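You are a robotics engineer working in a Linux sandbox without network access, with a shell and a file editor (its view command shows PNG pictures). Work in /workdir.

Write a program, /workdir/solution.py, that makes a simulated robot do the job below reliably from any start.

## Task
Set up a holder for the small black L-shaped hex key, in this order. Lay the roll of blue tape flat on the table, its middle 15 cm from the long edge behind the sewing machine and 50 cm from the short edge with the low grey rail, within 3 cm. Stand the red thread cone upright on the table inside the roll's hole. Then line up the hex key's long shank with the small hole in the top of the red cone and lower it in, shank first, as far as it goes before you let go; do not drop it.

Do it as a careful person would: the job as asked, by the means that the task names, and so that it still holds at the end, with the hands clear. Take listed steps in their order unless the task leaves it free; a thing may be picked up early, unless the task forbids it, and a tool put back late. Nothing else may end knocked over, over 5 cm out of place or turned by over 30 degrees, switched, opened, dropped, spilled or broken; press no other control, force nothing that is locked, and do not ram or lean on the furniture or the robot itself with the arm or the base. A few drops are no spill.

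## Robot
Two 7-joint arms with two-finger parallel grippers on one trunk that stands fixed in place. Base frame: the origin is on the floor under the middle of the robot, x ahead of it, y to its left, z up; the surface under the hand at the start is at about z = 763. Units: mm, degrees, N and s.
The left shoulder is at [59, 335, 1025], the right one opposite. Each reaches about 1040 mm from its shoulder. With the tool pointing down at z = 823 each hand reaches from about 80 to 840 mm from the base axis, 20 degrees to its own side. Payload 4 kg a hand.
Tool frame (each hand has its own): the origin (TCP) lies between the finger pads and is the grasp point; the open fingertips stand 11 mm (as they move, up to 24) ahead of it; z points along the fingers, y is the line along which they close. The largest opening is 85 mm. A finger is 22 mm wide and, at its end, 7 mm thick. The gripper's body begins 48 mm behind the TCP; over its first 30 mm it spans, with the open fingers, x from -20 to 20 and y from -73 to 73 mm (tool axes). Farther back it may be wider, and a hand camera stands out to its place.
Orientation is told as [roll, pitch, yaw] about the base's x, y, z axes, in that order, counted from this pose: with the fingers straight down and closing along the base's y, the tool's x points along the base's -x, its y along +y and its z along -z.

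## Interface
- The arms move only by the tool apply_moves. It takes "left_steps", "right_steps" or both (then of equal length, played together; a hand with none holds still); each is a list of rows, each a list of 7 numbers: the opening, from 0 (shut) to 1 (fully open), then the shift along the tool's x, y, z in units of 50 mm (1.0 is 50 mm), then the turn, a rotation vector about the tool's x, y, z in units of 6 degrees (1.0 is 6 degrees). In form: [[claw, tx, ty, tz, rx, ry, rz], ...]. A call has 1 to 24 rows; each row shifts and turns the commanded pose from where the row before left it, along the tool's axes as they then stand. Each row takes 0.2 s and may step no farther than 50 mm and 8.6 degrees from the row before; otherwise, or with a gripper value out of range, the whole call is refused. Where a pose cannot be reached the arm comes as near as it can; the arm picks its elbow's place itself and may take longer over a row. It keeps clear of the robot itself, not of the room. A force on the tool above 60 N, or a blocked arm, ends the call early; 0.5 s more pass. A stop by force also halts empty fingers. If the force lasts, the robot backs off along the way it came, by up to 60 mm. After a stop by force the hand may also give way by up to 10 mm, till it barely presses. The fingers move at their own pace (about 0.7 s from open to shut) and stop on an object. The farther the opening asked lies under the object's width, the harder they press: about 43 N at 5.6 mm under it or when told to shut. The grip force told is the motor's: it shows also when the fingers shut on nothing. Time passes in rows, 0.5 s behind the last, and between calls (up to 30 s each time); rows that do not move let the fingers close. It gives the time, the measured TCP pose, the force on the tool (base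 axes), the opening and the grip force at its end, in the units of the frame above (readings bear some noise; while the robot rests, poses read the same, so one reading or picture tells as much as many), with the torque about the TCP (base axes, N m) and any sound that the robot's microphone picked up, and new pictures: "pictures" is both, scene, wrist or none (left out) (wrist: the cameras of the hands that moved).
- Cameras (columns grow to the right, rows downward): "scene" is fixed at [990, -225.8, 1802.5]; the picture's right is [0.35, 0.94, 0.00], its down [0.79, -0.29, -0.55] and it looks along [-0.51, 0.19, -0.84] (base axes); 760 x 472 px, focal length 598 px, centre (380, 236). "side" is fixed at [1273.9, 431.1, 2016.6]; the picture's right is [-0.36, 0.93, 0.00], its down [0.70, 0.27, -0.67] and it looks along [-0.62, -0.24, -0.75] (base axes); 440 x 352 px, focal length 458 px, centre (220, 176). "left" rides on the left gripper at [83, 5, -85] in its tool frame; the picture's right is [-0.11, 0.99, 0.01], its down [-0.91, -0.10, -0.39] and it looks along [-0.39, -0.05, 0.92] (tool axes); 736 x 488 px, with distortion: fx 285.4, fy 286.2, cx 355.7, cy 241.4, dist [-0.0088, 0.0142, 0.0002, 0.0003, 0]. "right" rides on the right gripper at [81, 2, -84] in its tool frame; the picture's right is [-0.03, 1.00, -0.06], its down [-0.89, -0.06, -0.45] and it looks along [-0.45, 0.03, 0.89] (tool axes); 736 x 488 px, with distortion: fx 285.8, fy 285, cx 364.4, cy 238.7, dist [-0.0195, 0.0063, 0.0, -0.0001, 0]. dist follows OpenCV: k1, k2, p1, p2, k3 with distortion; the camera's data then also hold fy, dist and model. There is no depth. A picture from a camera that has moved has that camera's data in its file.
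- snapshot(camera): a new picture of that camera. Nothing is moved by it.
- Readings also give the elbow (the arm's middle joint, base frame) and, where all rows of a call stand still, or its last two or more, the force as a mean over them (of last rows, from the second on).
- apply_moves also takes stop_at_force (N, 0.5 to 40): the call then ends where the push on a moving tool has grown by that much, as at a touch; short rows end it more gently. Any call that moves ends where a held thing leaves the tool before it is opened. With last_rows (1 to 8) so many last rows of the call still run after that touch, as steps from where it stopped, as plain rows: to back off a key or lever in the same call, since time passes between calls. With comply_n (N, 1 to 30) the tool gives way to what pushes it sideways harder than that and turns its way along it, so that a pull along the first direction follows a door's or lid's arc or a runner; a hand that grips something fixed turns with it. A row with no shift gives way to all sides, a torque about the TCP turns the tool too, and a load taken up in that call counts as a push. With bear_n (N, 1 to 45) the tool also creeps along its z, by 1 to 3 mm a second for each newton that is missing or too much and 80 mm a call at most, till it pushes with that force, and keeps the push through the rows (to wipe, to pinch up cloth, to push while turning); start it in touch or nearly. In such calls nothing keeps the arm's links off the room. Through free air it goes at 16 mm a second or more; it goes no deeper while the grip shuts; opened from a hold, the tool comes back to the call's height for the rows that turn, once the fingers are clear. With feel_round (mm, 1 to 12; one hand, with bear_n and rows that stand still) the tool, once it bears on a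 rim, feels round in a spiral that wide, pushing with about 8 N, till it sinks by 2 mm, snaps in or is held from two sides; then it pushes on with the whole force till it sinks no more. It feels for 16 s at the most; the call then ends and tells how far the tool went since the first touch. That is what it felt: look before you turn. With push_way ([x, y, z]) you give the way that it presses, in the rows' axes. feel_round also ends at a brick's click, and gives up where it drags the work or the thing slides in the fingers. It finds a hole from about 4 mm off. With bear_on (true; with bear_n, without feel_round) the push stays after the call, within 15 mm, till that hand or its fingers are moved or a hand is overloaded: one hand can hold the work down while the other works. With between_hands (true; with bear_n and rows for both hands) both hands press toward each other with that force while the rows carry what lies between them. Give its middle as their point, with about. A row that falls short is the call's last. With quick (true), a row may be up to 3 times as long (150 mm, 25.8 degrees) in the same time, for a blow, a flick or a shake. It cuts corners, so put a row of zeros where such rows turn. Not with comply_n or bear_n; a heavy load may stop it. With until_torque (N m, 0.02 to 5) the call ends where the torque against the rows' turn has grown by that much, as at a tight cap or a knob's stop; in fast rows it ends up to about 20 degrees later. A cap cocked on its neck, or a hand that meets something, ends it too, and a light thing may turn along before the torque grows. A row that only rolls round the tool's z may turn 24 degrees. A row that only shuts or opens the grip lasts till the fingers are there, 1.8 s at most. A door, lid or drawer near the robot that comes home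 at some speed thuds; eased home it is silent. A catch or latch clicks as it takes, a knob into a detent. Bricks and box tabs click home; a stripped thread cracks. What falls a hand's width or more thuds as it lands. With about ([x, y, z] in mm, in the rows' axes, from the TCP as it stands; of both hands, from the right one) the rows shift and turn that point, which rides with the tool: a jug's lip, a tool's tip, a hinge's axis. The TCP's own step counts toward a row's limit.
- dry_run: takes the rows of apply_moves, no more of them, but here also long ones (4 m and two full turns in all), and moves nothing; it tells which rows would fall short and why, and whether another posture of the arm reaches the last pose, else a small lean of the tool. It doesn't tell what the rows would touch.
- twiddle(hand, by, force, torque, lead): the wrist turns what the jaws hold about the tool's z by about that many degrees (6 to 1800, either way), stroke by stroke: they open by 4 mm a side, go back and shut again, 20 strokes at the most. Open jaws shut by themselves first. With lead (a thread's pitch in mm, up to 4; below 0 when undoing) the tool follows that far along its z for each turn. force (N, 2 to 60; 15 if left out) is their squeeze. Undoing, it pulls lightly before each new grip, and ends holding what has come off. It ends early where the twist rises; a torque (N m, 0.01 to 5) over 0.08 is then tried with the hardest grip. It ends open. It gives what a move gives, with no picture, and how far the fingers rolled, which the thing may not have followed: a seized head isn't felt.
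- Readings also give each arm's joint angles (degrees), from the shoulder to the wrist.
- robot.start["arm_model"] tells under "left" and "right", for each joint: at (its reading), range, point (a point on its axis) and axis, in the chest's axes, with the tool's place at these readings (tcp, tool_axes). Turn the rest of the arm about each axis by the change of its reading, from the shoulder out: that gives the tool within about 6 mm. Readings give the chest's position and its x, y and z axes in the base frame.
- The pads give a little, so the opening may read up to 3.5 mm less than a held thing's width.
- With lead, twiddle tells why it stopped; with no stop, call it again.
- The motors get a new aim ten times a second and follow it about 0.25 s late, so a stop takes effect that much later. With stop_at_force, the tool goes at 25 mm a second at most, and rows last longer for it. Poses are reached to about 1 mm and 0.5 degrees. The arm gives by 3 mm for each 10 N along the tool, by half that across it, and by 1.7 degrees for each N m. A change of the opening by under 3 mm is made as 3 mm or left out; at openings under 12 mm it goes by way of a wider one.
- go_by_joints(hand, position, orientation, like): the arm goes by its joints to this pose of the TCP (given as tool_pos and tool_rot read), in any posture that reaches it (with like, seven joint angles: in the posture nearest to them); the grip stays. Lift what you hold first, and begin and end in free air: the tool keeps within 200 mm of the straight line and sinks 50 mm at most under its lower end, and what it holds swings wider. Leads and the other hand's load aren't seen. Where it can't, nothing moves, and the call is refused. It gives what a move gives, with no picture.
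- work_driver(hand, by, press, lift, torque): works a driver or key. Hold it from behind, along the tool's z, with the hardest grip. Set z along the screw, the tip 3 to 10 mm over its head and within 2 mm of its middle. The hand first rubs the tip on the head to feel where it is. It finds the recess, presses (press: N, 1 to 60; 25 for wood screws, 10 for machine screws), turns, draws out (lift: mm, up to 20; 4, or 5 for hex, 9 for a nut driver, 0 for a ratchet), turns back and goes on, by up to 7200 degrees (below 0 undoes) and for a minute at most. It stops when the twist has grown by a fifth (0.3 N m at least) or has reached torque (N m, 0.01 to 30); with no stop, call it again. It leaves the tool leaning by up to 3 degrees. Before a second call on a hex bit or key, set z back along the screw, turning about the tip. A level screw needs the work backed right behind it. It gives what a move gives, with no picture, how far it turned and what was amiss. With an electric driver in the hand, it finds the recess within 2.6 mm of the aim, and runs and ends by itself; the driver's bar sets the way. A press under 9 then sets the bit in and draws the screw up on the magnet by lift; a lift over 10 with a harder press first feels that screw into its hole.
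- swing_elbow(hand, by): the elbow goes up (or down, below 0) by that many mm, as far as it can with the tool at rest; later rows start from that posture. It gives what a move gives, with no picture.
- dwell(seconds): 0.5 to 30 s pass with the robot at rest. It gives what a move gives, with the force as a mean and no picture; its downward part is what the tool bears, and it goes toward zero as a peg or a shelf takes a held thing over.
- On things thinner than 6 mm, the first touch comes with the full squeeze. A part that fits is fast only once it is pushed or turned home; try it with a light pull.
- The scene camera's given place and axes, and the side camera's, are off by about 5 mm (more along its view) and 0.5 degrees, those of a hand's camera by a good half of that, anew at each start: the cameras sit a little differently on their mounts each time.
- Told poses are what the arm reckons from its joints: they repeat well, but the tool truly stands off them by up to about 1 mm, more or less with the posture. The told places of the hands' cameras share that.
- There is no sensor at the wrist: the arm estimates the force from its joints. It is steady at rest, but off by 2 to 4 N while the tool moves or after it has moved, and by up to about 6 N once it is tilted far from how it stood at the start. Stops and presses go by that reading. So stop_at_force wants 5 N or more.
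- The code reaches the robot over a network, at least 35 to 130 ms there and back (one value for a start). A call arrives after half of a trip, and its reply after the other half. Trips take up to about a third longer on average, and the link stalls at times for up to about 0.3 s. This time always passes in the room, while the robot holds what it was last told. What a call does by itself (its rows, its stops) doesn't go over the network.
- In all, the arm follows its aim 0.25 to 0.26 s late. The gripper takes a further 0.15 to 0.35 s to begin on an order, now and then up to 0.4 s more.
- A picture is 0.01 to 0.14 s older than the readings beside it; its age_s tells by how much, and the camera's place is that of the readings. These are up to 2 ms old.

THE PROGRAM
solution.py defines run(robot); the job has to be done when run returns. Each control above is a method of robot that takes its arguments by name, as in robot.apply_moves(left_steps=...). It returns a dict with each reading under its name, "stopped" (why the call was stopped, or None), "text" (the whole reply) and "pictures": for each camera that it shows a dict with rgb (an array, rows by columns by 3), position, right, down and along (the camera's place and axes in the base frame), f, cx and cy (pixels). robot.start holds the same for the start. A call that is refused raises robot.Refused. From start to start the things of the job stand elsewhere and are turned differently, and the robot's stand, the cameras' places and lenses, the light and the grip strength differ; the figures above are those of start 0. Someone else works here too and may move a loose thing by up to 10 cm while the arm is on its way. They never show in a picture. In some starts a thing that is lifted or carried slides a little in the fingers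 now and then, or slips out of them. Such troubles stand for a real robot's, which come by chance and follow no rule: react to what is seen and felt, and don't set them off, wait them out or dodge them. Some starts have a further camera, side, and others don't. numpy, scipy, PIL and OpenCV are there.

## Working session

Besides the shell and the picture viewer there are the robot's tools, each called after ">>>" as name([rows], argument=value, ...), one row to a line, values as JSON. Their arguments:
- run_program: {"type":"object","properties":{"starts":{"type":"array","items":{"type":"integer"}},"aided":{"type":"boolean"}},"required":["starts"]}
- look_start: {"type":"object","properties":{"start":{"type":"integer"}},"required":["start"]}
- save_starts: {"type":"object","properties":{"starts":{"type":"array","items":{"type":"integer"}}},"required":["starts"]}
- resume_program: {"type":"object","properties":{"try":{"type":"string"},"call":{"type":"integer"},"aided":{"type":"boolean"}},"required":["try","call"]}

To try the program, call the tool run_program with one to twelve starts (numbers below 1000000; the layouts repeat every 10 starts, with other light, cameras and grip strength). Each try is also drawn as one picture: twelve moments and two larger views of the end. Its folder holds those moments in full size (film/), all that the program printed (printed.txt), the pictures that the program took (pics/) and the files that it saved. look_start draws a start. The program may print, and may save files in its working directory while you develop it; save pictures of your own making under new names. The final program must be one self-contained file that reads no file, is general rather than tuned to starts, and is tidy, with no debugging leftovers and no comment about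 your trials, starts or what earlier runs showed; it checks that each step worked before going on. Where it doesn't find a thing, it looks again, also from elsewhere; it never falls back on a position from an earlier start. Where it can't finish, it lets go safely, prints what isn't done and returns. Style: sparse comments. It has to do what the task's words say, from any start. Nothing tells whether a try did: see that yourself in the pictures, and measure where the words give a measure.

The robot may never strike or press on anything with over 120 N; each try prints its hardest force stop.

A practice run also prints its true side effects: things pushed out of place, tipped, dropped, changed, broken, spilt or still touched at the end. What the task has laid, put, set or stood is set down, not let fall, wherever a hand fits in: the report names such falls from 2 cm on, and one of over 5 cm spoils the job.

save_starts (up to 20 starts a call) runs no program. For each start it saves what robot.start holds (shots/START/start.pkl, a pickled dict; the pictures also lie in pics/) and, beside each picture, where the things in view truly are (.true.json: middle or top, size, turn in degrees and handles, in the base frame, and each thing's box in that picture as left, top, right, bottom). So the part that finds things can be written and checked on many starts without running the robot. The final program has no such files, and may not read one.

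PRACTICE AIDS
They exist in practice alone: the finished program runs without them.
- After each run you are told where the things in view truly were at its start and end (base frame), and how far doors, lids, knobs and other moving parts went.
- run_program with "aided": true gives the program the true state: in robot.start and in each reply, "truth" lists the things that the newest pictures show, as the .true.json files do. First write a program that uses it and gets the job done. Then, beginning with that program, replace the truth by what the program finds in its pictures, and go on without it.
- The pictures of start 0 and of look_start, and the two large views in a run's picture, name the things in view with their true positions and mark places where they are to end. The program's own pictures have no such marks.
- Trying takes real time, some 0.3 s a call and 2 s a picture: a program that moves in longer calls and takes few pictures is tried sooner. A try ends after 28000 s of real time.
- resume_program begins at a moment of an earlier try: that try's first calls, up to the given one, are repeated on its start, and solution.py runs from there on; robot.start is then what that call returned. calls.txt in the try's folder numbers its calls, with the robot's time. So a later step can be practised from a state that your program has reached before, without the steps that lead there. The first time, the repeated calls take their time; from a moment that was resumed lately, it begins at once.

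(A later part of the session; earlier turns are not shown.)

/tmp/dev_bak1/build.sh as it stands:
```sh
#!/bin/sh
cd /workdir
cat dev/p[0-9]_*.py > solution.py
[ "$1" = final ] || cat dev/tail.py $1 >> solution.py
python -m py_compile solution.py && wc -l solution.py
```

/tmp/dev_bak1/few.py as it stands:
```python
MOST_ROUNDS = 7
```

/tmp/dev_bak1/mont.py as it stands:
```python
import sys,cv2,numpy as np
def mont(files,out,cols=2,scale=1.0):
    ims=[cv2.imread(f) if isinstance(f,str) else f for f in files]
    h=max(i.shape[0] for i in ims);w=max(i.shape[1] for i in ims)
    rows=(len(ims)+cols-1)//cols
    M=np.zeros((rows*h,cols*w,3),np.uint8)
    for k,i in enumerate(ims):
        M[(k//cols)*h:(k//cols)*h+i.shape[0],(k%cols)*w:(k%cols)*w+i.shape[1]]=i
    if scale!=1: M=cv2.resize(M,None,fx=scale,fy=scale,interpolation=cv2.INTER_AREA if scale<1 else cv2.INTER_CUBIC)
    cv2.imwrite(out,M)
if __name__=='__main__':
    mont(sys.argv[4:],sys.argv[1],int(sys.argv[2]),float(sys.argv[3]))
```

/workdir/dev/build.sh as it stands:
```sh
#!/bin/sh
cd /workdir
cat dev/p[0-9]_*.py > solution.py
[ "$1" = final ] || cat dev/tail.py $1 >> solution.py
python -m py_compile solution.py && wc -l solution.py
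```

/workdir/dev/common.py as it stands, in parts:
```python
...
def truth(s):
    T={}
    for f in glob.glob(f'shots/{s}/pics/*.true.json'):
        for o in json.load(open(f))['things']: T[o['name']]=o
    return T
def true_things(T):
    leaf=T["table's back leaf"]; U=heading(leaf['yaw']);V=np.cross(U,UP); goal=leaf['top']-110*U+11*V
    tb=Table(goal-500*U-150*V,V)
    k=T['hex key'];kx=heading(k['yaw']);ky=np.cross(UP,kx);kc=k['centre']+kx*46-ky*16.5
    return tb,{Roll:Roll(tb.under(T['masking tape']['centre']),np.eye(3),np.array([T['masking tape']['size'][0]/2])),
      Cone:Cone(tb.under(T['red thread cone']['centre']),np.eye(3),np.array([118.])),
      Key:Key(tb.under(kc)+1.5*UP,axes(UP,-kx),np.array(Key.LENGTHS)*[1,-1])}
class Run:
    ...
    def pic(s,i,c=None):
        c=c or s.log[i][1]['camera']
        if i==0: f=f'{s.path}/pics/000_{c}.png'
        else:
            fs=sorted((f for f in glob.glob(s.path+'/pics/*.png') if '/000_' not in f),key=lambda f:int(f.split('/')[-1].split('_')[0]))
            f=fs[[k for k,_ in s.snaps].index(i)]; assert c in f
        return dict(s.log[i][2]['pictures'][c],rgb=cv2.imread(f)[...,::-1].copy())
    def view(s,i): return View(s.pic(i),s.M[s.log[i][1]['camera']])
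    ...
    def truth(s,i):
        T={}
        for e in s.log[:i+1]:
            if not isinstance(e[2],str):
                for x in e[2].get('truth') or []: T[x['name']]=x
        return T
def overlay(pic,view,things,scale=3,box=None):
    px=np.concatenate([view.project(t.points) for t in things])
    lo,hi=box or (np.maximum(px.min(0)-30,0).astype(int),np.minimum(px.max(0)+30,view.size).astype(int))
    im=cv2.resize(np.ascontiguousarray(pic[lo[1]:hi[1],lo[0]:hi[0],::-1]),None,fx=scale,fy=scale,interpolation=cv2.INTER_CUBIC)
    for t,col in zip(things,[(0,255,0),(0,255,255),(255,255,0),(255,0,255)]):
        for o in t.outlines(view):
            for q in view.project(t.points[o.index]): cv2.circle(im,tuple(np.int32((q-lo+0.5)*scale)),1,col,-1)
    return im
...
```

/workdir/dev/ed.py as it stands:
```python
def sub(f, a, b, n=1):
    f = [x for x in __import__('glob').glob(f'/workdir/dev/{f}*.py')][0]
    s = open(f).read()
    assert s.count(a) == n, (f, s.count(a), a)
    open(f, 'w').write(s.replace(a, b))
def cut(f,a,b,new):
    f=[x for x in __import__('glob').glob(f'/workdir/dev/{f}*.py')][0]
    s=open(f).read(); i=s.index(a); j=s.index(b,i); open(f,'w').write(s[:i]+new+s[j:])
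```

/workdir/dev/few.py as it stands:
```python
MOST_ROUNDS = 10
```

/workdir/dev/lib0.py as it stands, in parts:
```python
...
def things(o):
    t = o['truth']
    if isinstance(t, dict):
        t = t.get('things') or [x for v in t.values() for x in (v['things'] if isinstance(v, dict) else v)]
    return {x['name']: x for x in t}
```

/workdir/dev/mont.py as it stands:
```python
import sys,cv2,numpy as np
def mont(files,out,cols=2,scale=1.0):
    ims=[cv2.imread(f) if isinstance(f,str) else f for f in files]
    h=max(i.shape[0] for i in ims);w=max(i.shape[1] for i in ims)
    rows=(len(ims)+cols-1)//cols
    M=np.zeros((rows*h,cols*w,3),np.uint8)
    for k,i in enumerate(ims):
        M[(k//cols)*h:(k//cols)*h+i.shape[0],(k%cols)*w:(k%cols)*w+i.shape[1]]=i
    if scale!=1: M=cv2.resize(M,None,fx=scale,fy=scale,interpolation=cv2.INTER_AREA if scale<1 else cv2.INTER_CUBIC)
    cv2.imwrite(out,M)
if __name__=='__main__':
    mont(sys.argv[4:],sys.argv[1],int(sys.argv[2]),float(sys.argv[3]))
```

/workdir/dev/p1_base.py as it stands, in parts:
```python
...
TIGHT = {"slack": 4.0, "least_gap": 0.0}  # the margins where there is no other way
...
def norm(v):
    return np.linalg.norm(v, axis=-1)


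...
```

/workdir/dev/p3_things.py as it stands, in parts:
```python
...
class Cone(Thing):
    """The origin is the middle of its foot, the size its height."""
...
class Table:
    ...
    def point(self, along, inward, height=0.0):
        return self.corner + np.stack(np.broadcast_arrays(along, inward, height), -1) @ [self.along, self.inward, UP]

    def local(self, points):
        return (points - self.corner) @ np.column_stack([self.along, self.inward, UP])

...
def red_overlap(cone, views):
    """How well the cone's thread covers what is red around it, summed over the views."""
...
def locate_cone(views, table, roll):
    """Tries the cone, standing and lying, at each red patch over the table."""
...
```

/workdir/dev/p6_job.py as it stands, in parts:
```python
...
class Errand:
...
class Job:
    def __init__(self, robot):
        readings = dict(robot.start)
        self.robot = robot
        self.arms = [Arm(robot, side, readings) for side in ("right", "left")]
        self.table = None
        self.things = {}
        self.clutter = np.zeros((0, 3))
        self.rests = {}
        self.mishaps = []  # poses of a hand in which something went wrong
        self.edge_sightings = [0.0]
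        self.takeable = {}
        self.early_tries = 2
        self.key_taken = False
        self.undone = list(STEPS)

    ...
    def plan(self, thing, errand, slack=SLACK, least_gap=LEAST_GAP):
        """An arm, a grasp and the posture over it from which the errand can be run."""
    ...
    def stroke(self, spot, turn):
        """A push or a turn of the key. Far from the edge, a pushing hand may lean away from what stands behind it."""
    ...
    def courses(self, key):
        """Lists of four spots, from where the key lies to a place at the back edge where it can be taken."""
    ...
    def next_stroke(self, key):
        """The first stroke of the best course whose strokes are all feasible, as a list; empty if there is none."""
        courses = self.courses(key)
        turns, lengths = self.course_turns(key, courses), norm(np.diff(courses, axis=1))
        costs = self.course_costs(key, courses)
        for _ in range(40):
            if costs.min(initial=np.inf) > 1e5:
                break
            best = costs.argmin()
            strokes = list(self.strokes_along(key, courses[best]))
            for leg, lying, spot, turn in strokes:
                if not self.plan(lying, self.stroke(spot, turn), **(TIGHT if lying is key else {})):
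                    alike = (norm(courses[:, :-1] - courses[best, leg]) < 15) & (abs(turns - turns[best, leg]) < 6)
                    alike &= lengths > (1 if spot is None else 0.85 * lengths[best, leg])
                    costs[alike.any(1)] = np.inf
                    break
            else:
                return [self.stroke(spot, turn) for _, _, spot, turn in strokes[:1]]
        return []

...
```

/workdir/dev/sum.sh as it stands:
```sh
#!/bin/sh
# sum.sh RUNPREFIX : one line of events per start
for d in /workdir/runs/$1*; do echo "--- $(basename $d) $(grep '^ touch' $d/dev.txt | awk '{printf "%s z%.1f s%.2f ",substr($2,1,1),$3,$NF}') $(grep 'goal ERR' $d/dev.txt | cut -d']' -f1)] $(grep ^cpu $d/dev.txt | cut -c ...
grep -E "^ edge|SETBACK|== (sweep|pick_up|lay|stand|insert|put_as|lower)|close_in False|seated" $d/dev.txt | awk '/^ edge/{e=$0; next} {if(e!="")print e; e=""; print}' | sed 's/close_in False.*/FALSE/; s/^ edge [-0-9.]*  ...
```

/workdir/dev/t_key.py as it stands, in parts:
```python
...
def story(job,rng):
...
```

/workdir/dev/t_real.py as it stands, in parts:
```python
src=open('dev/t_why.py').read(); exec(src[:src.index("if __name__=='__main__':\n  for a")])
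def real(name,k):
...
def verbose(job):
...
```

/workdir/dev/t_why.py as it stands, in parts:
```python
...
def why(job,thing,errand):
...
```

```bash
cd /workdir && grep "^table" runs/029_start114/dev.txt; cat > /tmp/a.py <<'E'
src=open('dev/t_real.py').read(); exec(src[:src.rindex("if __name__")])
job=real('029_start114',24); tb=job.table
k=job.things[Key]; job.things[Key]=replace(k,origin=tb.point(268,151,1.5)); verbose(job); print(story(job,np.random.default_rng(0)))
E
OMP_NUM_THREADS=1 python /tmp/a.py | tail -22 | cut -c1-170; sed -n '/^def story/,$p' dev/t_key.py
```

```text
table [359.1 -79.5 757.3] [99.9 -4.3  0. ]
    (220,16,-0)  r:reach | r:reach | l:P13/13/7 W8 kin7 ok0 | l:gap-11
    (200,16,-0)  r:reach | r:reach | l:P13/13/7 W8 kin8 ok0 | l:gap-17
    (240,16,-0)  r:reach | r:reach | l:P13/13/7 W8 kin7 ok0 | l:gap-1
    (180,16,-0)  r:reach | r:reach | l:P0/0/0 W8 kin0 ok0 | l:gap-17
    (160,16,-0)  r:reach | r:reach | l:P0/0/0 W8 kin0 ok0 | l:gap-12
    (140,16,-0)  r:reach | r:reach | l:reach | l:reach
    (120,16,-0)  r:reach | r:reach | l:reach | l:reach
    (100,16,-0)  r:reach | r:reach | l:reach | l:reach
    (234,180,36) ->(300,90,36) r:P12/11/11 W1 kin0 ok0 | r:P12/10/10 W1 kin0 ok0 | r:P12/2/1 W1 kin0 ok0 | r:P12/11/11 W1 kin0 ok0 | r:P12/11/11 W1 kin0 ok0 | r:P12/2/1 W
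    (234,180,27) ->(280,90,27) r:P12/12/12 W1 kin0 ok0 | r:P12/10/10 W1 kin0 ok0 | r:reach | r:P12/12/12 W1 kin0 ok0 | r:P12/11/11 W1 kin0 ok0 | r:reach | l:reach | l:rea
    (300,90,37) ->(300,90,-0) r:reach | r:reach | l:gap-11 | l:gap3
    (316,89,1) ->(316,16,-0) r:P12/11/11 W1 kin0 ok0 | r:P12/11/11 W1 kin0 ok0 | l:P13/13/0 W1 kin0 ok0 | l:P13/13/0 W1 kin0 ok0
(234,180,-40) r (233,180,43) r (319,90,43) l (316,89,1) tight l (319,17,-0) READY l TAKE 16s
def story(job,rng):
    tb=job.table; out=[]; t=time.time(); job=copy(job); job.things=dict(job.things)
    for _ in range(12):
        key=job.things[Key]; out.append('(%.0f,%.0f,%.0f)'%(*tb.local(key.foot)[:2],turn_between(key.arm,-tb.inward)))
        if len(job.undone)>1 and job.key_is_ready(): finish(job); out.append('READY')
        for e in (job.key_errands if len(job.undone)==1 else job.next_stroke)(key):
            p=job.plan(key,e)
            if not p and (p:=job.plan(key,e,**TIGHT)): out.append('tight')
            if p: break
        else: out.append('NONE'); break
        arm,g,q=p; out.append(arm.side[0]+('' if e.lift or e.opening>40 else 'DRAG'))
        if e.lift: out.append('TAKE'); break
        (a,b),=e.endings(key,g); k=key.carried(a,b)
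        job.things[Key]=k.set_at(k.foot+k.shank*rng.normal()*2.5+k.arm*rng.normal()*1.3,rng.normal()*1.5)
    return ' '.join(out)+' %.0fs'%(time.time()-t)
if __name__=='__main__':
  N=int(sys.argv[1])
  for s in map(int,sys.argv[2:]):
    job=prep(s); tb=job.table; k0=job.things[Key]; rng=np.random.default_rng(s)
    for n in range(N):
        k=replace(k0,size=k0.size*[1,-1 if n==1 else 1])
        while n>1:
            k=k0.set_at(k0.foot+heading(rng.uniform(0,360))*rng.uniform(40,100),rng.uniform(-60,60))
            if tb.local(k.points)[:,1].min()>0 and cKDTree(np.concatenate([job.clutter,job.things[Roll].points,job.things[Cone].points])).query(k.points)[0].min()>8: break
        job.things[Key]=k
        print(s,story(job,rng),flush=True)
```

```bash
cd /workdir && cat > /tmp/e.py <<'E'
exec(open('dev/ed.py').read())
sub('p6', """            for leg, lying, spot, turn in strokes:
                if not self.plan(lying, self.stroke(spot, turn), **(TIGHT if lying is key else {})):""", """            begun = norm(courses[best, 1:, None] - self.course).min(1).max() < 12
            for leg, lying, spot, turn in strokes:
                if not self.plan(lying, self.stroke(spot, turn), **(TIGHT if begun or lying is key else {})):""")
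sub('p6', """            else:
                return [self.stroke(spot, turn) for _, _, spot, turn in strokes[:1]]""", """            else:
                self.course = courses[best]
                return [self.stroke(spot, turn) for _, _, spot, turn in strokes[:1]]""")
sub('p6', """        self.takeable = {}
""", """        self.takeable = {}
        self.course = np.zeros((4, 3))
""")
E
python /tmp/e.py; (OMP_NUM_THREADS=1 timeout 500 python dev/t_key.py 8 4 > /tmp/k0 & OMP_NUM_THREADS=1 timeout 500 python dev/t_key.py 3 14 24 34 6 8 > /tmp/k1; wait); cat /tmp/k0 /tmp/k1 | cut -c1-220; dev/build.sh dev/few.py
```

```text
4 (323,278,-40) tight r (324,278,-3) r (318,92,-1) l (320,16,2) READY l TAKE 5s
4 (323,278,140) NONE 27s
4 (292,189,-37) r (292,188,15) l (314,71,12) l (315,72,1) l (316,16,0) READY l TAKE 7s
4 (320,208,-40) r (322,207,3) r (321,90,1) l (318,16,-2) READY l TAKE 2s
4 (323,197,-37) r (323,196,-3) r (322,91,-0) l (323,16,0) READY l TAKE 1s
4 (280,277,-90) tight r (401,261,-98) r (401,260,-10) r (377,51,-6) l (375,15,-2) READY l TAKE 6s
4 (377,203,-90) r (379,201,-5) r (383,47,1) l (386,14,0) READY l TAKE 1s
4 (279,267,-57) r (282,271,21) l (320,69,7) l (323,15,1) READY l TAKE 4s
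14 (323,278,-40) tight r (321,279,2) r (327,90,-2) l (327,15,-2) READY l TAKE 4s
14 (323,278,140) NONE 27s
14 (281,204,12) tight l (320,66,16) l (320,67,-1) l (325,17,-3) READY l TAKE 7s
24 (323,278,-40) tight r (319,277,1) r (320,90,1) l (319,18,-1) READY l TAKE 4s
24 (323,278,140) NONE 28s
24 (259,266,-93) r (390,260,-96) r (389,262,-10) r (382,49,-0) l (381,18,-2) READY l TAKE 6s
34 (323,278,-40) tight r (323,279,-5) r (319,89,-1) tight l (319,16,-0) READY l TAKE 4s
34 (323,278,140) NONE 27s
34 (272,284,-84) r (273,282,-53) tight r (271,282,18) tight l (320,71,11) l (319,70,-2) l (318,17,-0) READY l TAKE 9s
6 (353,235,-147) r (421,93,-151) r (420,93,-78) r (419,91,-0) r (417,16,2) READY r TAKE 12s
6 (353,235,33) r (351,234,3) r (363,48,0) l (363,14,1) READY tight l TAKE 12s
6 (351,149,-152) r (398,66,-149) r (397,63,-75) l (396,63,-1) r (396,15,1) READY r TAKE 2s
8 (318,97,149) r (318,102,82) r (357,92,75) r (360,90,-1) r (357,15,0) READY r TAKE 23s
8 (318,97,-31) r (316,95,-92) r (460,88,-94) l (458,89,-1) r (459,18,-1) READY r TAKE 21s
8 (326,148,162) r (327,146,-158) r (359,66,-156) r (359,70,-81) r (355,71,4) r (358,14,1) READY r TAKE 3s
1856 solution.py
```

>>> run_program(starts=[107,105,121,120,122,126], aided=true)

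```text
start 107: the program ran to its end; ended at 310 s after 174 calls; force stops 0; side effects: none; picture: runs/030_start107/film.png
truly, at the start (base frame, mm): masking tape middle [450.0, 67.0, 773.0], turned 60.0 degrees; table's back leaf top [402.0, 143.0, 760.0], turned 91.0 degrees; red thread cone middle [305.0, 195.0, 819.0], turned 170.0 degrees; hex key middle [403.0, -180.0, 761.0], turned -157.0 degrees; brown patch middle [693.0, -124.0, 863.0], its own corners [[759.0, -182.0, 862.0], [738.0, -48.0, 862.0], [627.0, -65.0, 863.0], [648.0, -199.0, 863.0]], 100% lying open; brown patch middle [694.0, -124.0, 860.0], its own corners [[759.0, -181.0, 860.0], [746.0, -53.0, 860.0], [634.0, -60.0, 860.0], [643.0, -196.0, 860.0]], 100% lying open; brown patch middle [696.0, -124.0, 861.0], its own corners [[754.0, -191.0, 861.0], [756.0, -62.0, 861.0], [638.0, -58.0, 861.0], [641.0, -193.0, 861.0]], 100% lying open; tied bundle of patches middle [691.0, -125.0, 845.0], turned 93.0 degrees; tied bundle of patches middle [694.0, -122.0, 814.0], turned 94.0 degrees; blue thread cone middle [436.0, 414.0, 819.0], turned 33.0 degrees; tied bundle of patches middle [692.0, -121.0, 779.0], turned 94.0 degrees
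truly, at the end (base frame, mm): masking tape middle [413.0, 35.0, 773.0], turned 60.0 degrees; table's back leaf top [402.0, 143.0, 760.0], turned 91.0 degrees; red thread cone middle [413.0, 36.0, 819.0], turned 170.0 degrees; hex key middle [389.0, 34.0, 834.0], turned 2.0 degrees; blue thread cone middle [436.0, 414.0, 819.0], turned 33.0 degrees; brown thread cone middle [603.0, 578.0, 846.0], turned 91.0 degrees; brown patch middle [678.0, -317.0, 778.0], its own corners [[703.0, -401.0, 778.0], [756.0, -276.0, 778.0], [653.0, -232.0, 778.0], [600.0, -357.0, 778.0]], 100% lying open; brown patch middle [680.0, -318.0, 777.0], its own corners [[709.0, -401.0, 777.0], [756.0, -274.0, 777.0], [644.0, -238.0, 777.0], [604.0, -361.0, 777.0]], 100% lying open; brown patch middle [693.0, -124.0, 863.0], its own corners [[759.0, -182.0, 862.0], [738.0, -48.0, 862.0], [627.0, -65.0, 863.0], [648.0, -199.0, 863.0]], 100% lying open; brown patch middle [694.0, -124.0, 860.0], its own corners [[759.0, -181.0, 860.0], [746.0, -53.0, 860.0], [634.0, -60.0, 860.0], [643.0, -196.0, 860.0]], 100% lying open; brown patch middle [696.0, -124.0, 861.0], its own corners [[754.0, -191.0, 861.0], [756.0, -62.0, 861.0], [638.0, -58.0, 861.0], [641.0, -193.0, 861.0]], 100% lying open
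truly, parts that move: foot lifter lever turns from 0 (shut) to 80 (open) degrees: 80 at the start, 80 to 80 on the way, 80 at the end; foot pressure knob turns from -180 (shut) to 180 (open) degrees: 0 at the start, 0 to 0 on the way, 0 at the end
The holder is set up, with the key in it.

start 105: the program ran to its end; ended at 339 s after 194 calls; force stops 0; side effects: none; picture: runs/030_start105/film.png
truly, at the start (base frame, mm): masking tape middle [418.0, 43.0, 773.0], turned 156.0 degrees; table's back leaf top [435.0, 123.0, 761.0], turned 89.0 degrees; red thread cone middle [565.0, 276.0, 820.0], turned -168.0 degrees; hex key middle [350.0, -317.0, 762.0], turned 175.0 degrees; brown patch middle [715.0, -155.0, 863.0], its own corners [[779.0, -215.0, 863.0], [763.0, -81.0, 863.0], [652.0, -94.0, 863.0], [667.0, -228.0, 863.0]], 100% lying open; brown patch middle [717.0, -155.0, 860.0], its own corners [[779.0, -215.0, 860.0], [771.0, -86.0, 860.0], [659.0, -89.0, 860.0], [662.0, -224.0, 860.0]], 100% lying open; brown patch middle [718.0, -155.0, 862.0], its own corners [[774.0, -224.0, 862.0], [781.0, -95.0, 862.0], [663.0, -86.0, 862.0], [661.0, -222.0, 862.0]], 100% lying open; tied bundle of patches middle [713.0, -155.0, 843.0], turned 90.0 degrees; blue thread cone middle [476.0, 382.0, 820.0], turned 107.0 degrees; tied bundle of patches middle [716.0, -153.0, 811.0], turned 92.0 degrees; tied bundle of patches middle [715.0, -152.0, 778.0], turned 91.0 degrees
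truly, at the end (base frame, mm): masking tape middle [439.0, 11.0, 773.0], turned 155.0 degrees; table's back leaf top [435.0, 123.0, 761.0], turned 89.0 degrees; red thread cone middle [437.0, 11.0, 820.0], turned -168.0 degrees; hex key middle [460.0, 22.0, 836.0], turned -157.0 degrees; blue thread cone middle [476.0, 382.0, 820.0], turned 107.0 degrees; brown thread cone middle [653.0, 550.0, 847.0], turned 89.0 degrees; brown patch middle [696.0, -346.0, 779.0], its own corners [[717.0, -431.0, 779.0], [776.0, -309.0, 779.0], [674.0, -260.0, 779.0], [615.0, -383.0, 779.0]], 100% lying open; brown patch middle [696.0, -347.0, 778.0], its own corners [[722.0, -431.0, 778.0], [774.0, -306.0, 778.0], [663.0, -267.0, 778.0], [618.0, -388.0, 778.0]], 100% lying open; brown patch middle [715.0, -155.0, 863.0], its own corners [[779.0, -215.0, 863.0], [763.0, -81.0, 863.0], [652.0, -94.0, 863.0], [667.0, -228.0, 863.0]], 100% lying open; brown patch middle [717.0, -155.0, 860.0], its own corners [[779.0, -215.0, 860.0], [771.0, -86.0, 860.0], [659.0, -89.0, 860.0], [662.0, -224.0, 860.0]], 100% lying open; brown patch middle [718.0, -155.0, 862.0], its own corners [[774.0, -224.0, 862.0], [781.0, -95.0, 862.0], [663.0, -86.0, 862.0], [661.0, -222.0, 862.0]], 100% lying open; tied bundle of patches middle [698.0, -347.0, 769.0], turned 61.0 degrees
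truly, parts that move: foot lifter lever turns from 0 (shut) to 80 (open) degrees: 80 at the start, 80 to 80 on the way, 80 at the end; winder latch turns from 0 (shut) to 22 (open) degrees: 0 at the start, 0 to 0 on the way, 0 at the end; foot pressure knob turns from -180 (shut) to 180 (open) degrees: 0 at the start, 0 to 0 on the way, 0 at the end; handwheel turns from 0 (shut) to 360 (open) degrees: -0 at the start, -0 to -0 on the way, -0 at the end; presser foot slides from 0 (shut) to 12 (open) mm: 12 at the start, 12 to 12 on the way, 12 at the end
The holder is set up, with the key in it.

start 121: the program ran to its end; ended at 143 s after 95 calls; force stops 0; side effects: none; picture: runs/030_start121/film.png
truly, at the start (base frame, mm): masking tape middle [706.0, -33.0, 765.0], turned -5.0 degrees; table's back leaf top [739.0, 37.0, 752.0], turned 45.0 degrees; red thread cone middle [803.0, 217.0, 811.0], turned 128.0 degrees; hex key middle [413.0, -147.0, 753.0], turned 124.0 degrees
truly, at the end (base frame, mm): masking tape middle [667.0, -46.0, 765.0], turned -5.0 degrees; table's back leaf top [739.0, 37.0, 752.0], turned 45.0 degrees; red thread cone middle [803.0, 217.0, 811.0], turned 128.0 degrees; hex key middle [398.0, -106.0, 753.0], turned 45.0 degrees; blue thread cone middle [957.0, 207.0, 811.0], turned 86.0 degrees; brown patch middle [597.0, -480.0, 768.0], its own corners [[553.0, -556.0, 768.0], [680.0, -509.0, 768.0], [641.0, -403.0, 768.0], [513.0, -451.0, 768.0]], 100% lying open; brown patch middle [597.0, -482.0, 767.0], its own corners [[557.0, -560.0, 767.0], [681.0, -507.0, 767.0], [629.0, -401.0, 767.0], [512.0, -457.0, 767.0]], 100% lying open; brown patch middle [746.0, -357.0, 856.0], its own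 corners [[749.0, -446.0, 856.0], [832.0, -338.0, 856.0], [743.0, -269.0, 856.0], [660.0, -377.0, 856.0]], 100% lying open; tied bundle of patches middle [599.0, -483.0, 759.0], turned 17.0 degrees; brown patch middle [746.0, -359.0, 854.0], its own corners [[750.0, -445.0, 853.0], [834.0, -347.0, 854.0], [751.0, -271.0, 854.0], [659.0, -370.0, 854.0]], 100% lying open; brown patch middle [747.0, -360.0, 855.0], its own corners [[739.0, -448.0, 855.0], [834.0, -360.0, 855.0], [756.0, -272.0, 855.0], [660.0, -368.0, 855.0]], 100% lying open; tied bundle of patches middle [744.0, -357.0, 837.0], turned 46.0 degrees
truly, parts that move: foot lifter lever turns from 0 (shut) to 80 (open) degrees: 80 at the start, 80 to 80 on the way, 80 at the end
Setback: there is no way to take the red cone where it is
Setback: there is no way to take the red cone where it is
Setback: there is no way to take the red cone where it is
Setback: there is no way to take the red cone where it is
Setback: there is no way to take the red cone where it is
Setback: there is no way to take the red cone where it is
Setback: there is no way to take the red cone where it is
Setback: there is no way to take the red cone where it is
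Not done: standing the cone in the roll; lowering the key into the cone

start 120: the program ran to its end; ended at 324 s after 188 calls; force stops 0; side effects: none; picture: runs/030_start120/film.png
truly, at the start (base frame, mm): masking tape middle [488.0, 192.0, 775.0], turned 116.0 degrees; table's back leaf top [391.0, 80.0, 763.0], turned 95.0 degrees; red thread cone middle [327.0, 84.0, 822.0], turned 39.0 degrees; hex key middle [551.0, -67.0, 764.0], turned -113.0 degrees; blue thread cone middle [400.0, 334.0, 822.0], turned 102.0 degrees
truly, at the end (base frame, mm): masking tape middle [408.0, -31.0, 775.0], turned 116.0 degrees; table's back leaf top [391.0, 80.0, 763.0], turned 95.0 degrees; red thread cone middle [407.0, -31.0, 822.0], turned 39.0 degrees; hex key middle [386.0, -44.0, 837.0], turned 30.0 degrees; blue thread cone middle [400.0, 334.0, 822.0], turned 102.0 degrees; brown thread cone middle [566.0, 526.0, 849.0], turned 95.0 degrees; brown patch middle [697.0, -169.0, 865.0], its own corners [[767.0, -223.0, 865.0], [738.0, -90.0, 865.0], [628.0, -114.0, 865.0], [657.0, -247.0, 865.0]], 100% lying open; brown patch middle [695.0, -361.0, 781.0], its own corners [[725.0, -444.0, 781.0], [771.0, -316.0, 781.0], [665.0, -278.0, 781.0], [619.0, -406.0, 781.0]], 100% lying open; brown patch middle [699.0, -169.0, 862.0], its own corners [[767.0, -222.0, 862.0], [746.0, -95.0, 862.0], [635.0, -109.0, 862.0], [652.0, -243.0, 862.0]], 100% lying open; brown patch middle [700.0, -169.0, 864.0], its own corners [[762.0, -232.0, 864.0], [757.0, -103.0, 864.0], [639.0, -106.0, 864.0], [650.0, -241.0, 864.0]], 100% lying open; brown patch middle [697.0, -363.0, 780.0], its own corners [[731.0, -444.0, 780.0], [770.0, -314.0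, 780.0], [656.0, -286.0, 780.0], [623.0, -411.0, 780.0]], 100% lying open; tied bundle of patches middle [696.0, -170.0, 847.0], turned 96.0 degrees
truly, parts that move: foot lifter lever turns from 0 (shut) to 80 (open) degrees: 80 at the start, 80 to 80 on the way, 80 at the end; foot pressure knob turns from -180 (shut) to 180 (open) degrees: 0 at the start, 0 to 0 on the way, 0 at the end; presser foot slides from 0 (shut) to 12 (open) mm: 12 at the start, 12 to 12 on the way, 12 at the end; bobbin slide plate slides from 0 (shut) to 50 (open) mm: 0 at the start, 0 to 0 on the way, 0 at the end; thread take-up lever turns from -2 (shut) to 58 (open) degrees: 0 at the start, 0 to 0 on the way, 0 at the end; winder latch turns from 0 (shut) to 22 (open) degrees: 0 at the start, 0 to 0 on the way, 0 at the end
The holder is set up, with the key in it.

start 122: the program ran to its end; ended at 387 s after 203 calls; force stops 0; side effects: none; picture: runs/030_start122/film.png
truly, at the start (base frame, mm): masking tape middle [476.0, 206.0, 768.0], turned 108.0 degrees; table's back leaf top [362.0, 120.0, 757.0], turned 89.0 degrees; red thread cone middle [331.0, 270.0, 816.0], turned 120.0 degrees; hex key middle [332.0, -113.0, 758.0], turned -104.0 degrees; brown patch middle [643.0, -156.0, 859.0], its own corners [[708.0, -217.0, 859.0], [691.0, -82.0, 859.0], [580.0, -96.0, 859.0], [596.0, -230.0, 859.0]], 100% lying open; brown patch middle [645.0, -157.0, 856.0], its own corners [[708.0, -216.0, 856.0], [699.0, -87.0, 856.0], [586.0, -91.0, 856.0], [591.0, -226.0, 856.0]], 100% lying open; brown patch middle [646.0, -157.0, 858.0], its own corners [[702.0, -226.0, 858.0], [709.0, -96.0, 858.0], [591.0, -88.0, 858.0], [589.0, -224.0,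 858.0]], 100% lying open; tied bundle of patches middle [641.0, -157.0, 839.0], turned 91.0 degrees; blue thread cone middle [386.0, 380.0, 816.0], turned 117.0 degrees; tied bundle of patches middle [644.0, -155.0, 807.0], turned 92.0 degrees; brown thread cone middle [579.0, 548.0, 843.0], turned 89.0 degrees; foot pressure knob middle [822.0, 73.0, 1028.0], turned to 0.0 degrees (shut -180.0, open 180.0); tied bundle of patches middle [643.0, -154.0, 774.0], turned 92.0 degrees; foot lifter lever middle [764.0, 84.0, 872.0], turned to 80.0 degrees (shut 0.0, open 80.0); winder latch middle [836.0, 295.0, 1019.0], turned to 0.0 degrees (shut 0.0, open 22.0); brown thread cone middle [614.0, 638.0, 843.0], turned 89.0 degrees
truly, at the end (base frame, mm): masking tape middle [369.0, 6.0, 768.0], turned 107.0 degrees; table's back leaf top [362.0, 120.0, 757.0], turned 89.0 degrees; red thread cone middle [369.0, 6.0, 816.0], turned 120.0 degrees; hex key middle [344.0, 7.0, 831.0], turned -1.0 degrees; blue thread cone middle [386.0, 380.0, 816.0], turned 117.0 degrees; brown thread cone middle [579.0, 548.0, 843.0], turned 89.0 degrees; brown patch middle [623.0, -348.0, 775.0], its own corners [[645.0, -433.0, 775.0], [703.0, -311.0, 775.0], [601.0, -263.0, 775.0], [543.0, -385.0, 776.0]], 100% lying open; brown patch middle [643.0, -156.0, 859.0], its own corners [[708.0, -217.0, 859.0], [691.0, -82.0, 859.0], [580.0, -96.0, 859.0], [596.0, -230.0, 859.0]], 100% lying open; brown patch middle [624.0, -350.0, 774.0], its own corners [[650.0, -434.0, 774.0], [702.0, -309.0, 774.0], [591.0, -269.0, 774.0], [546.0, -391.0, 774.0]], 100% lying open; brown patch middle [645.0, -157.0, 856.0], its own corners [[708.0, -216.0, 856.0], [699.0, -87.0, 856.0], [586.0, -91.0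, 856.0], [591.0, -226.0, 856.0]], 100% lying open; brown patch middle [646.0, -157.0, 858.0], its own corners [[702.0, -226.0, 858.0], [709.0, -96.0, 858.0], [591.0, -88.0, 858.0], [589.0, -224.0, 858.0]], 100% lying open; tied bundle of patches middle [641.0, -157.0, 839.0], turned 91.0 degrees
truly, parts that move: foot pressure knob turns from -180 (shut) to 180 (open) degrees: 0 at the start, 0 to 0 on the way, 0 at the end; foot lifter lever turns from 0 (shut) to 80 (open) degrees: 80 at the start, 80 to 80 on the way, 80 at the end; winder latch turns from 0 (shut) to 22 (open) degrees: 0 at the start, 0 to 0 on the way, 0 at the end; bobbin slide plate slides from 0 (shut) to 50 (open) mm: 0 at the start, 0 to 0 on the way, 0 at the end
The holder is set up, with the key in it.

start 126: the program ran to its end; ended at 336 s after 175 calls; force stops 0; side effects: none; picture: runs/030_start126/film.png
truly, at the start (base frame, mm): masking tape middle [338.0, 21.0, 766.0], turned -111.0 degrees; table's back leaf top [360.0, 65.0, 755.0], turned 88.0 degrees; red thread cone middle [452.0, 156.0, 814.0], turned -100.0 degrees; hex key middle [461.0, -204.0, 756.0], turned -125.0 degrees; brown patch middle [636.0, -217.0, 856.0], its own corners [[699.0, -279.0, 856.0], [685.0, -144.0, 856.0], [573.0, -155.0, 856.0], [587.0, -290.0, 856.0]], 100% lying open; brown patch middle [638.0, -218.0, 854.0], its own corners [[699.0, -278.0, 854.0], [693.0, -149.0, 854.0], [581.0, -151.0, 854.0], [582.0, -286.0, 854.0]], 100% lying open; brown patch middle [639.0, -218.0, 855.0], its own corners [[693.0, -288.0, 855.0], [702.0, -158.0, 855.0], [585.0, -148.0, 855.0], [581.0, -283.0, 855.0]], 100% lying open; blue thread cone middle [394.0, 324.0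, 814.0], turned 128.0 degrees; tied bundle of patches middle [634.0, -218.0, 836.0], turned 89.0 degrees; tied bundle of patches middle [637.0, -215.0, 804.0], turned 91.0 degrees; tied bundle of patches middle [636.0, -214.0, 772.0], turned 91.0 degrees; gold bobbin middle [838.0, 207.0, 1019.0], turned 88.0 degrees; winder latch middle [837.0, 231.0, 1016.0], turned to 0.0 degrees (shut 0.0, open 22.0); foot pressure knob middle [819.0, 9.0, 1026.0], turned to 0.0 degrees (shut -180.0, open 180.0)
truly, at the end (base frame, mm): masking tape middle [366.0, -40.0, 766.0], turned -111.0 degrees; table's back leaf top [360.0, 65.0, 755.0], turned 88.0 degrees; red thread cone middle [365.0, -41.0, 814.0], turned -100.0 degrees; hex key middle [339.0, -41.0, 829.0], turned -1.0 degrees; blue thread cone middle [394.0, 324.0, 814.0], turned 128.0 degrees; brown thread cone middle [584.0, 489.0, 841.0], turned 88.0 degrees; brown patch middle [636.0, -217.0, 856.0], its own corners [[699.0, -279.0, 856.0], [685.0, -144.0, 856.0], [573.0, -155.0, 856.0], [587.0, -290.0, 856.0]], 100% lying open; brown patch middle [638.0, -218.0, 854.0], its own corners [[699.0, -278.0, 854.0], [693.0, -149.0, 854.0], [581.0, -151.0, 854.0], [582.0, -286.0, 854.0]], 100% lying open; brown patch middle [639.0, -218.0, 855.0], its own corners [[693.0, -288.0, 855.0], [702.0, -158.0, 855.0], [585.0, -148.0, 855.0], [581.0, -283.0, 855.0]], 100% lying open
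truly, parts that move: winder latch turns from 0 (shut) to 22 (open) degrees: 0 at the start, 0 to 0 on the way, 0 at the end; foot pressure knob turns from -180 (shut) to 180 (open) degrees: 0 at the start, 0 to 0 on the way, 0 at the end; foot lifter lever turns from 0 (shut) to 80 (open) degrees: 80 at the start, 80 to 80 on the way, 80 at the end; bobbin slide plate slides from 0 (shut) to 50 (open) mm: 0 at the start, 0 to 0 on the way, 0 at the end
The holder is set up, with the key in it.
```

```bash
cd /workdir && dev/sum.sh 030 | cut -c1-330; grep -E "locate 2 red|^table" runs/030_start121/dev.txt | tail -3; cat > /tmp/a.py <<'E'
src=open('dev/t_real.py').read(); exec(src[:src.rindex("if __name__")])
job=real('030_start121',90); tb=job.table; c=job.things[Cone]; print(tb.local(c.origin))
e=Errand(Cone.grasps,partial(job.onto,[job.things[Roll].origin]),Cone.OPENING,Cone.LIFT)
print(Counter(why(job,c,e).split(' | ')))
print(job.plan(c,e) is not None)
d=cKDTree(job.clutter).query(c.points); print(d[0].min(), tb.local(job.clutter[d[1][d[0].argmin()]]))
E
OMP_NUM_THREADS=1 python /tmp/a.py | cut -c1-1200
```

```text
--- 030_start105 r z761.3 s0.94 l z761.2 s0.96  goal ERR [-5.3 -0.7 -0.5] cpu 28.5
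lay_roll;e -1.7 U188 V19.4 a-86.4;sw;e -1.9 U231 V66.2 a2.1; FALSE;e -2.8 U223 V145.3 a-4.8; FALSE;e -2.8 U221 V143.5 a-4.9;sw;e -2.8 U230 V233.2 a-5.3;sw;e -2.1 U230 V54.2 a3.5;sw;e -2.1 U237 V18.4 a-0.5;lay_roll;pick_up;stand_cone;pick_up;insert_key;e -2.1 U237 V17.8 a-0.1;pick_up;lower_key; seated True;
--- 030_start107 r z760.6 s0.90 l z760.1 s1.00  goal ERR [-2.5  1.1 -0.3] cpu 31.7
lay_roll;e -1.1 U286 V86.8 a-111.2;sw;e -1.8 U356 V52.2 a-118.2;sw;e -2.1 U405 V54.4 a-56.5;sw;e -2.6 U426 V97.3 a-0.2;sw;e -2.6 U424 V17.6 a-0.2;lay_roll;pick_up;stand_cone;pick_up;insert_key;e -2.4 U425 V18.3 a-0.4;pick_up;lower_key; seated True;
--- 030_start120 r z763.1 s0.90 l z762.9 s0.99  goal ERR [-3.2 -4.1 -1.5] cpu 21.2
lay_roll;e -2.3 U424 V252.0 a-152.4;sw;e -2.4 U417 V273.1 a-178.9;sw;e -2.5 U416 V72.9 a-179.8;sw;e -3.7 U461 V31.5 a-90.4;sw;e -2.3 U507 V79.3 a-0.6;sw;e -2.4 U507 V17.5 a-0.5;lay_roll;pick_up;stand_cone;pick_up;insert_key;e -3.1 U508 V18.4 a-0.7;pick_up;lower_key;!! SETBACK the cone is no longer where it was;!! SETBACK the con
--- 030_start121 r z752.1 s0.92 l z751.3 s0.99  goal ERR [-1.5  2.2 -1.1] cpu 12.1
lay_roll;e -3.0 U275 V-0.8 a-79.2;sw;e -3.0 U311 V48.1 a0.4;sw;e -3.0 U312 V18.8 a-0.2;lay_roll;pick_up;stand_cone;!! SETBACK there is no way to take the red cone where it is;stand_cone;!! SETBACK there is no way to take the red cone where it is;stand_cone;!! SETBACK there is no way to take the red cone where it is;stand_cone;!!
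--- 030_start122 r z757.1 s0.94 l z757.0 s0.85  goal ERR [-3.5 -3.1 -1.7] cpu 42.6
lay_roll;e -2.4 U338 V89.3 a-167.2; FALSE;e -1.5 U278 V17.1 a-170.7; FALSE;e -2.1 U281 V18.0 a-170.5;sw;e -1.0 U271 V66.1 a-171.2;sw;e -0.8 U315 V30.7 a-93.5;sw;e -2.5 U396 V24.6 a-94.0;sw;e -2.4 U440 V72.2 a-0.4;sw;e -2.8 U442 V17.5 a-0.3;lay_roll;pick_up;stand_cone;pick_up;insert_key;e -2.4 U443 V17.6 a-0.4;pick_up;lower_key; 
--- 030_start126 r z754.7 s0.88 l z755.1 s1.00  goal ERR [-0.   5.1  1. ] cpu 39.5
lay_roll;e 0.8 U313 V209.5 a-146.4;sw;e 1.2 U381 V74.4 a-154.0;sw;e -2.3 U434 V52.5 a-76.6;sw;e 0.1 U471 V97.1 a-0.4;sw;e 0.1 U469 V19.2 a-0.1;lay_roll;pick_up;stand_cone;pick_up;insert_key;e -1.5 U469 V20.5 a-0.2;pick_up;lower_key;!! SETBACK the cone is no longer where it was; seated True;
 locate 2 red cone at [818.4 241.2 762.1] size [118.] tilt 114.7  ERR [ 15.4  24.2 -48.9] true tilt 0 size 68.0
 locate 2 red cone at [818.3 239.9 746.1] size [118.] tilt 131.3  ERR [ 15.3  22.9 -64.9] true tilt 0 size 68.0
 locate 2 red cone at [815.8 242.3 752.5] size [118.] tilt 129.4  ERR [ 12.8  25.3 -58.5] true tilt 0 size 68.0
[749.29  65.74  40.38]
Counter({'r:reach': 8, 'l:reach': 8})
False
82.27913958582188 [870. 145.  22.]
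```

```bash
cd /workdir && grep -E "locate 2 red" runs/030_start121/dev.txt | head -5 | cut -c1-100; cat > /tmp/a.py <<'E'
exec(open('dev/common.py').read())
r=Run('030_start121'); I=[i for i,_ in r.snaps if i>=90][:2]; V=[r.view(i) for i in I]; tb,th=true_things(r.truth(90))
c=locate_cone(V,tb,th[Roll]); print([red_overlap(x,[v]) for x in (c,th[Cone]) for v in V])
cv2.imwrite('/tmp/m.png',np.hstack([overlay(r.pic(i)['rgb'],v,[c,th[Cone]],1,((0,0),(736,488))) for i,v in zip(I,V)]))
E
OMP_NUM_THREADS=1 python /tmp/a.py
```

```text
 locate 2 red cone at [799.3 215.9 807.2] size [118.] tilt 0.0  ERR [-3.7 -1.1 -3.8] true tilt 0 siz
 locate 2 red cone at [815.8 241.7 749.3] size [118.] tilt 129.1  ERR [ 12.8  24.7 -61.7] true tilt 
 locate 2 red cone at [817.5 241.7 747.2] size [118.] tilt 130.3  ERR [ 14.5  24.7 -63.8] true tilt 
 locate 2 red cone at [803.8 216.2 810.2] size [118.] tilt 0.0  ERR [ 0.8 -0.8 -0.8] true tilt 0 siz
 locate 2 red cone at [818.6 238.8 745.7] size [118.] tilt 132.4  ERR [ 15.6  21.8 -65.3] true tilt 
[np.float64(0.858089390474032), np.float64(0.17549907988924193), 0.0, np.float64(0.5332077727624239)]
```

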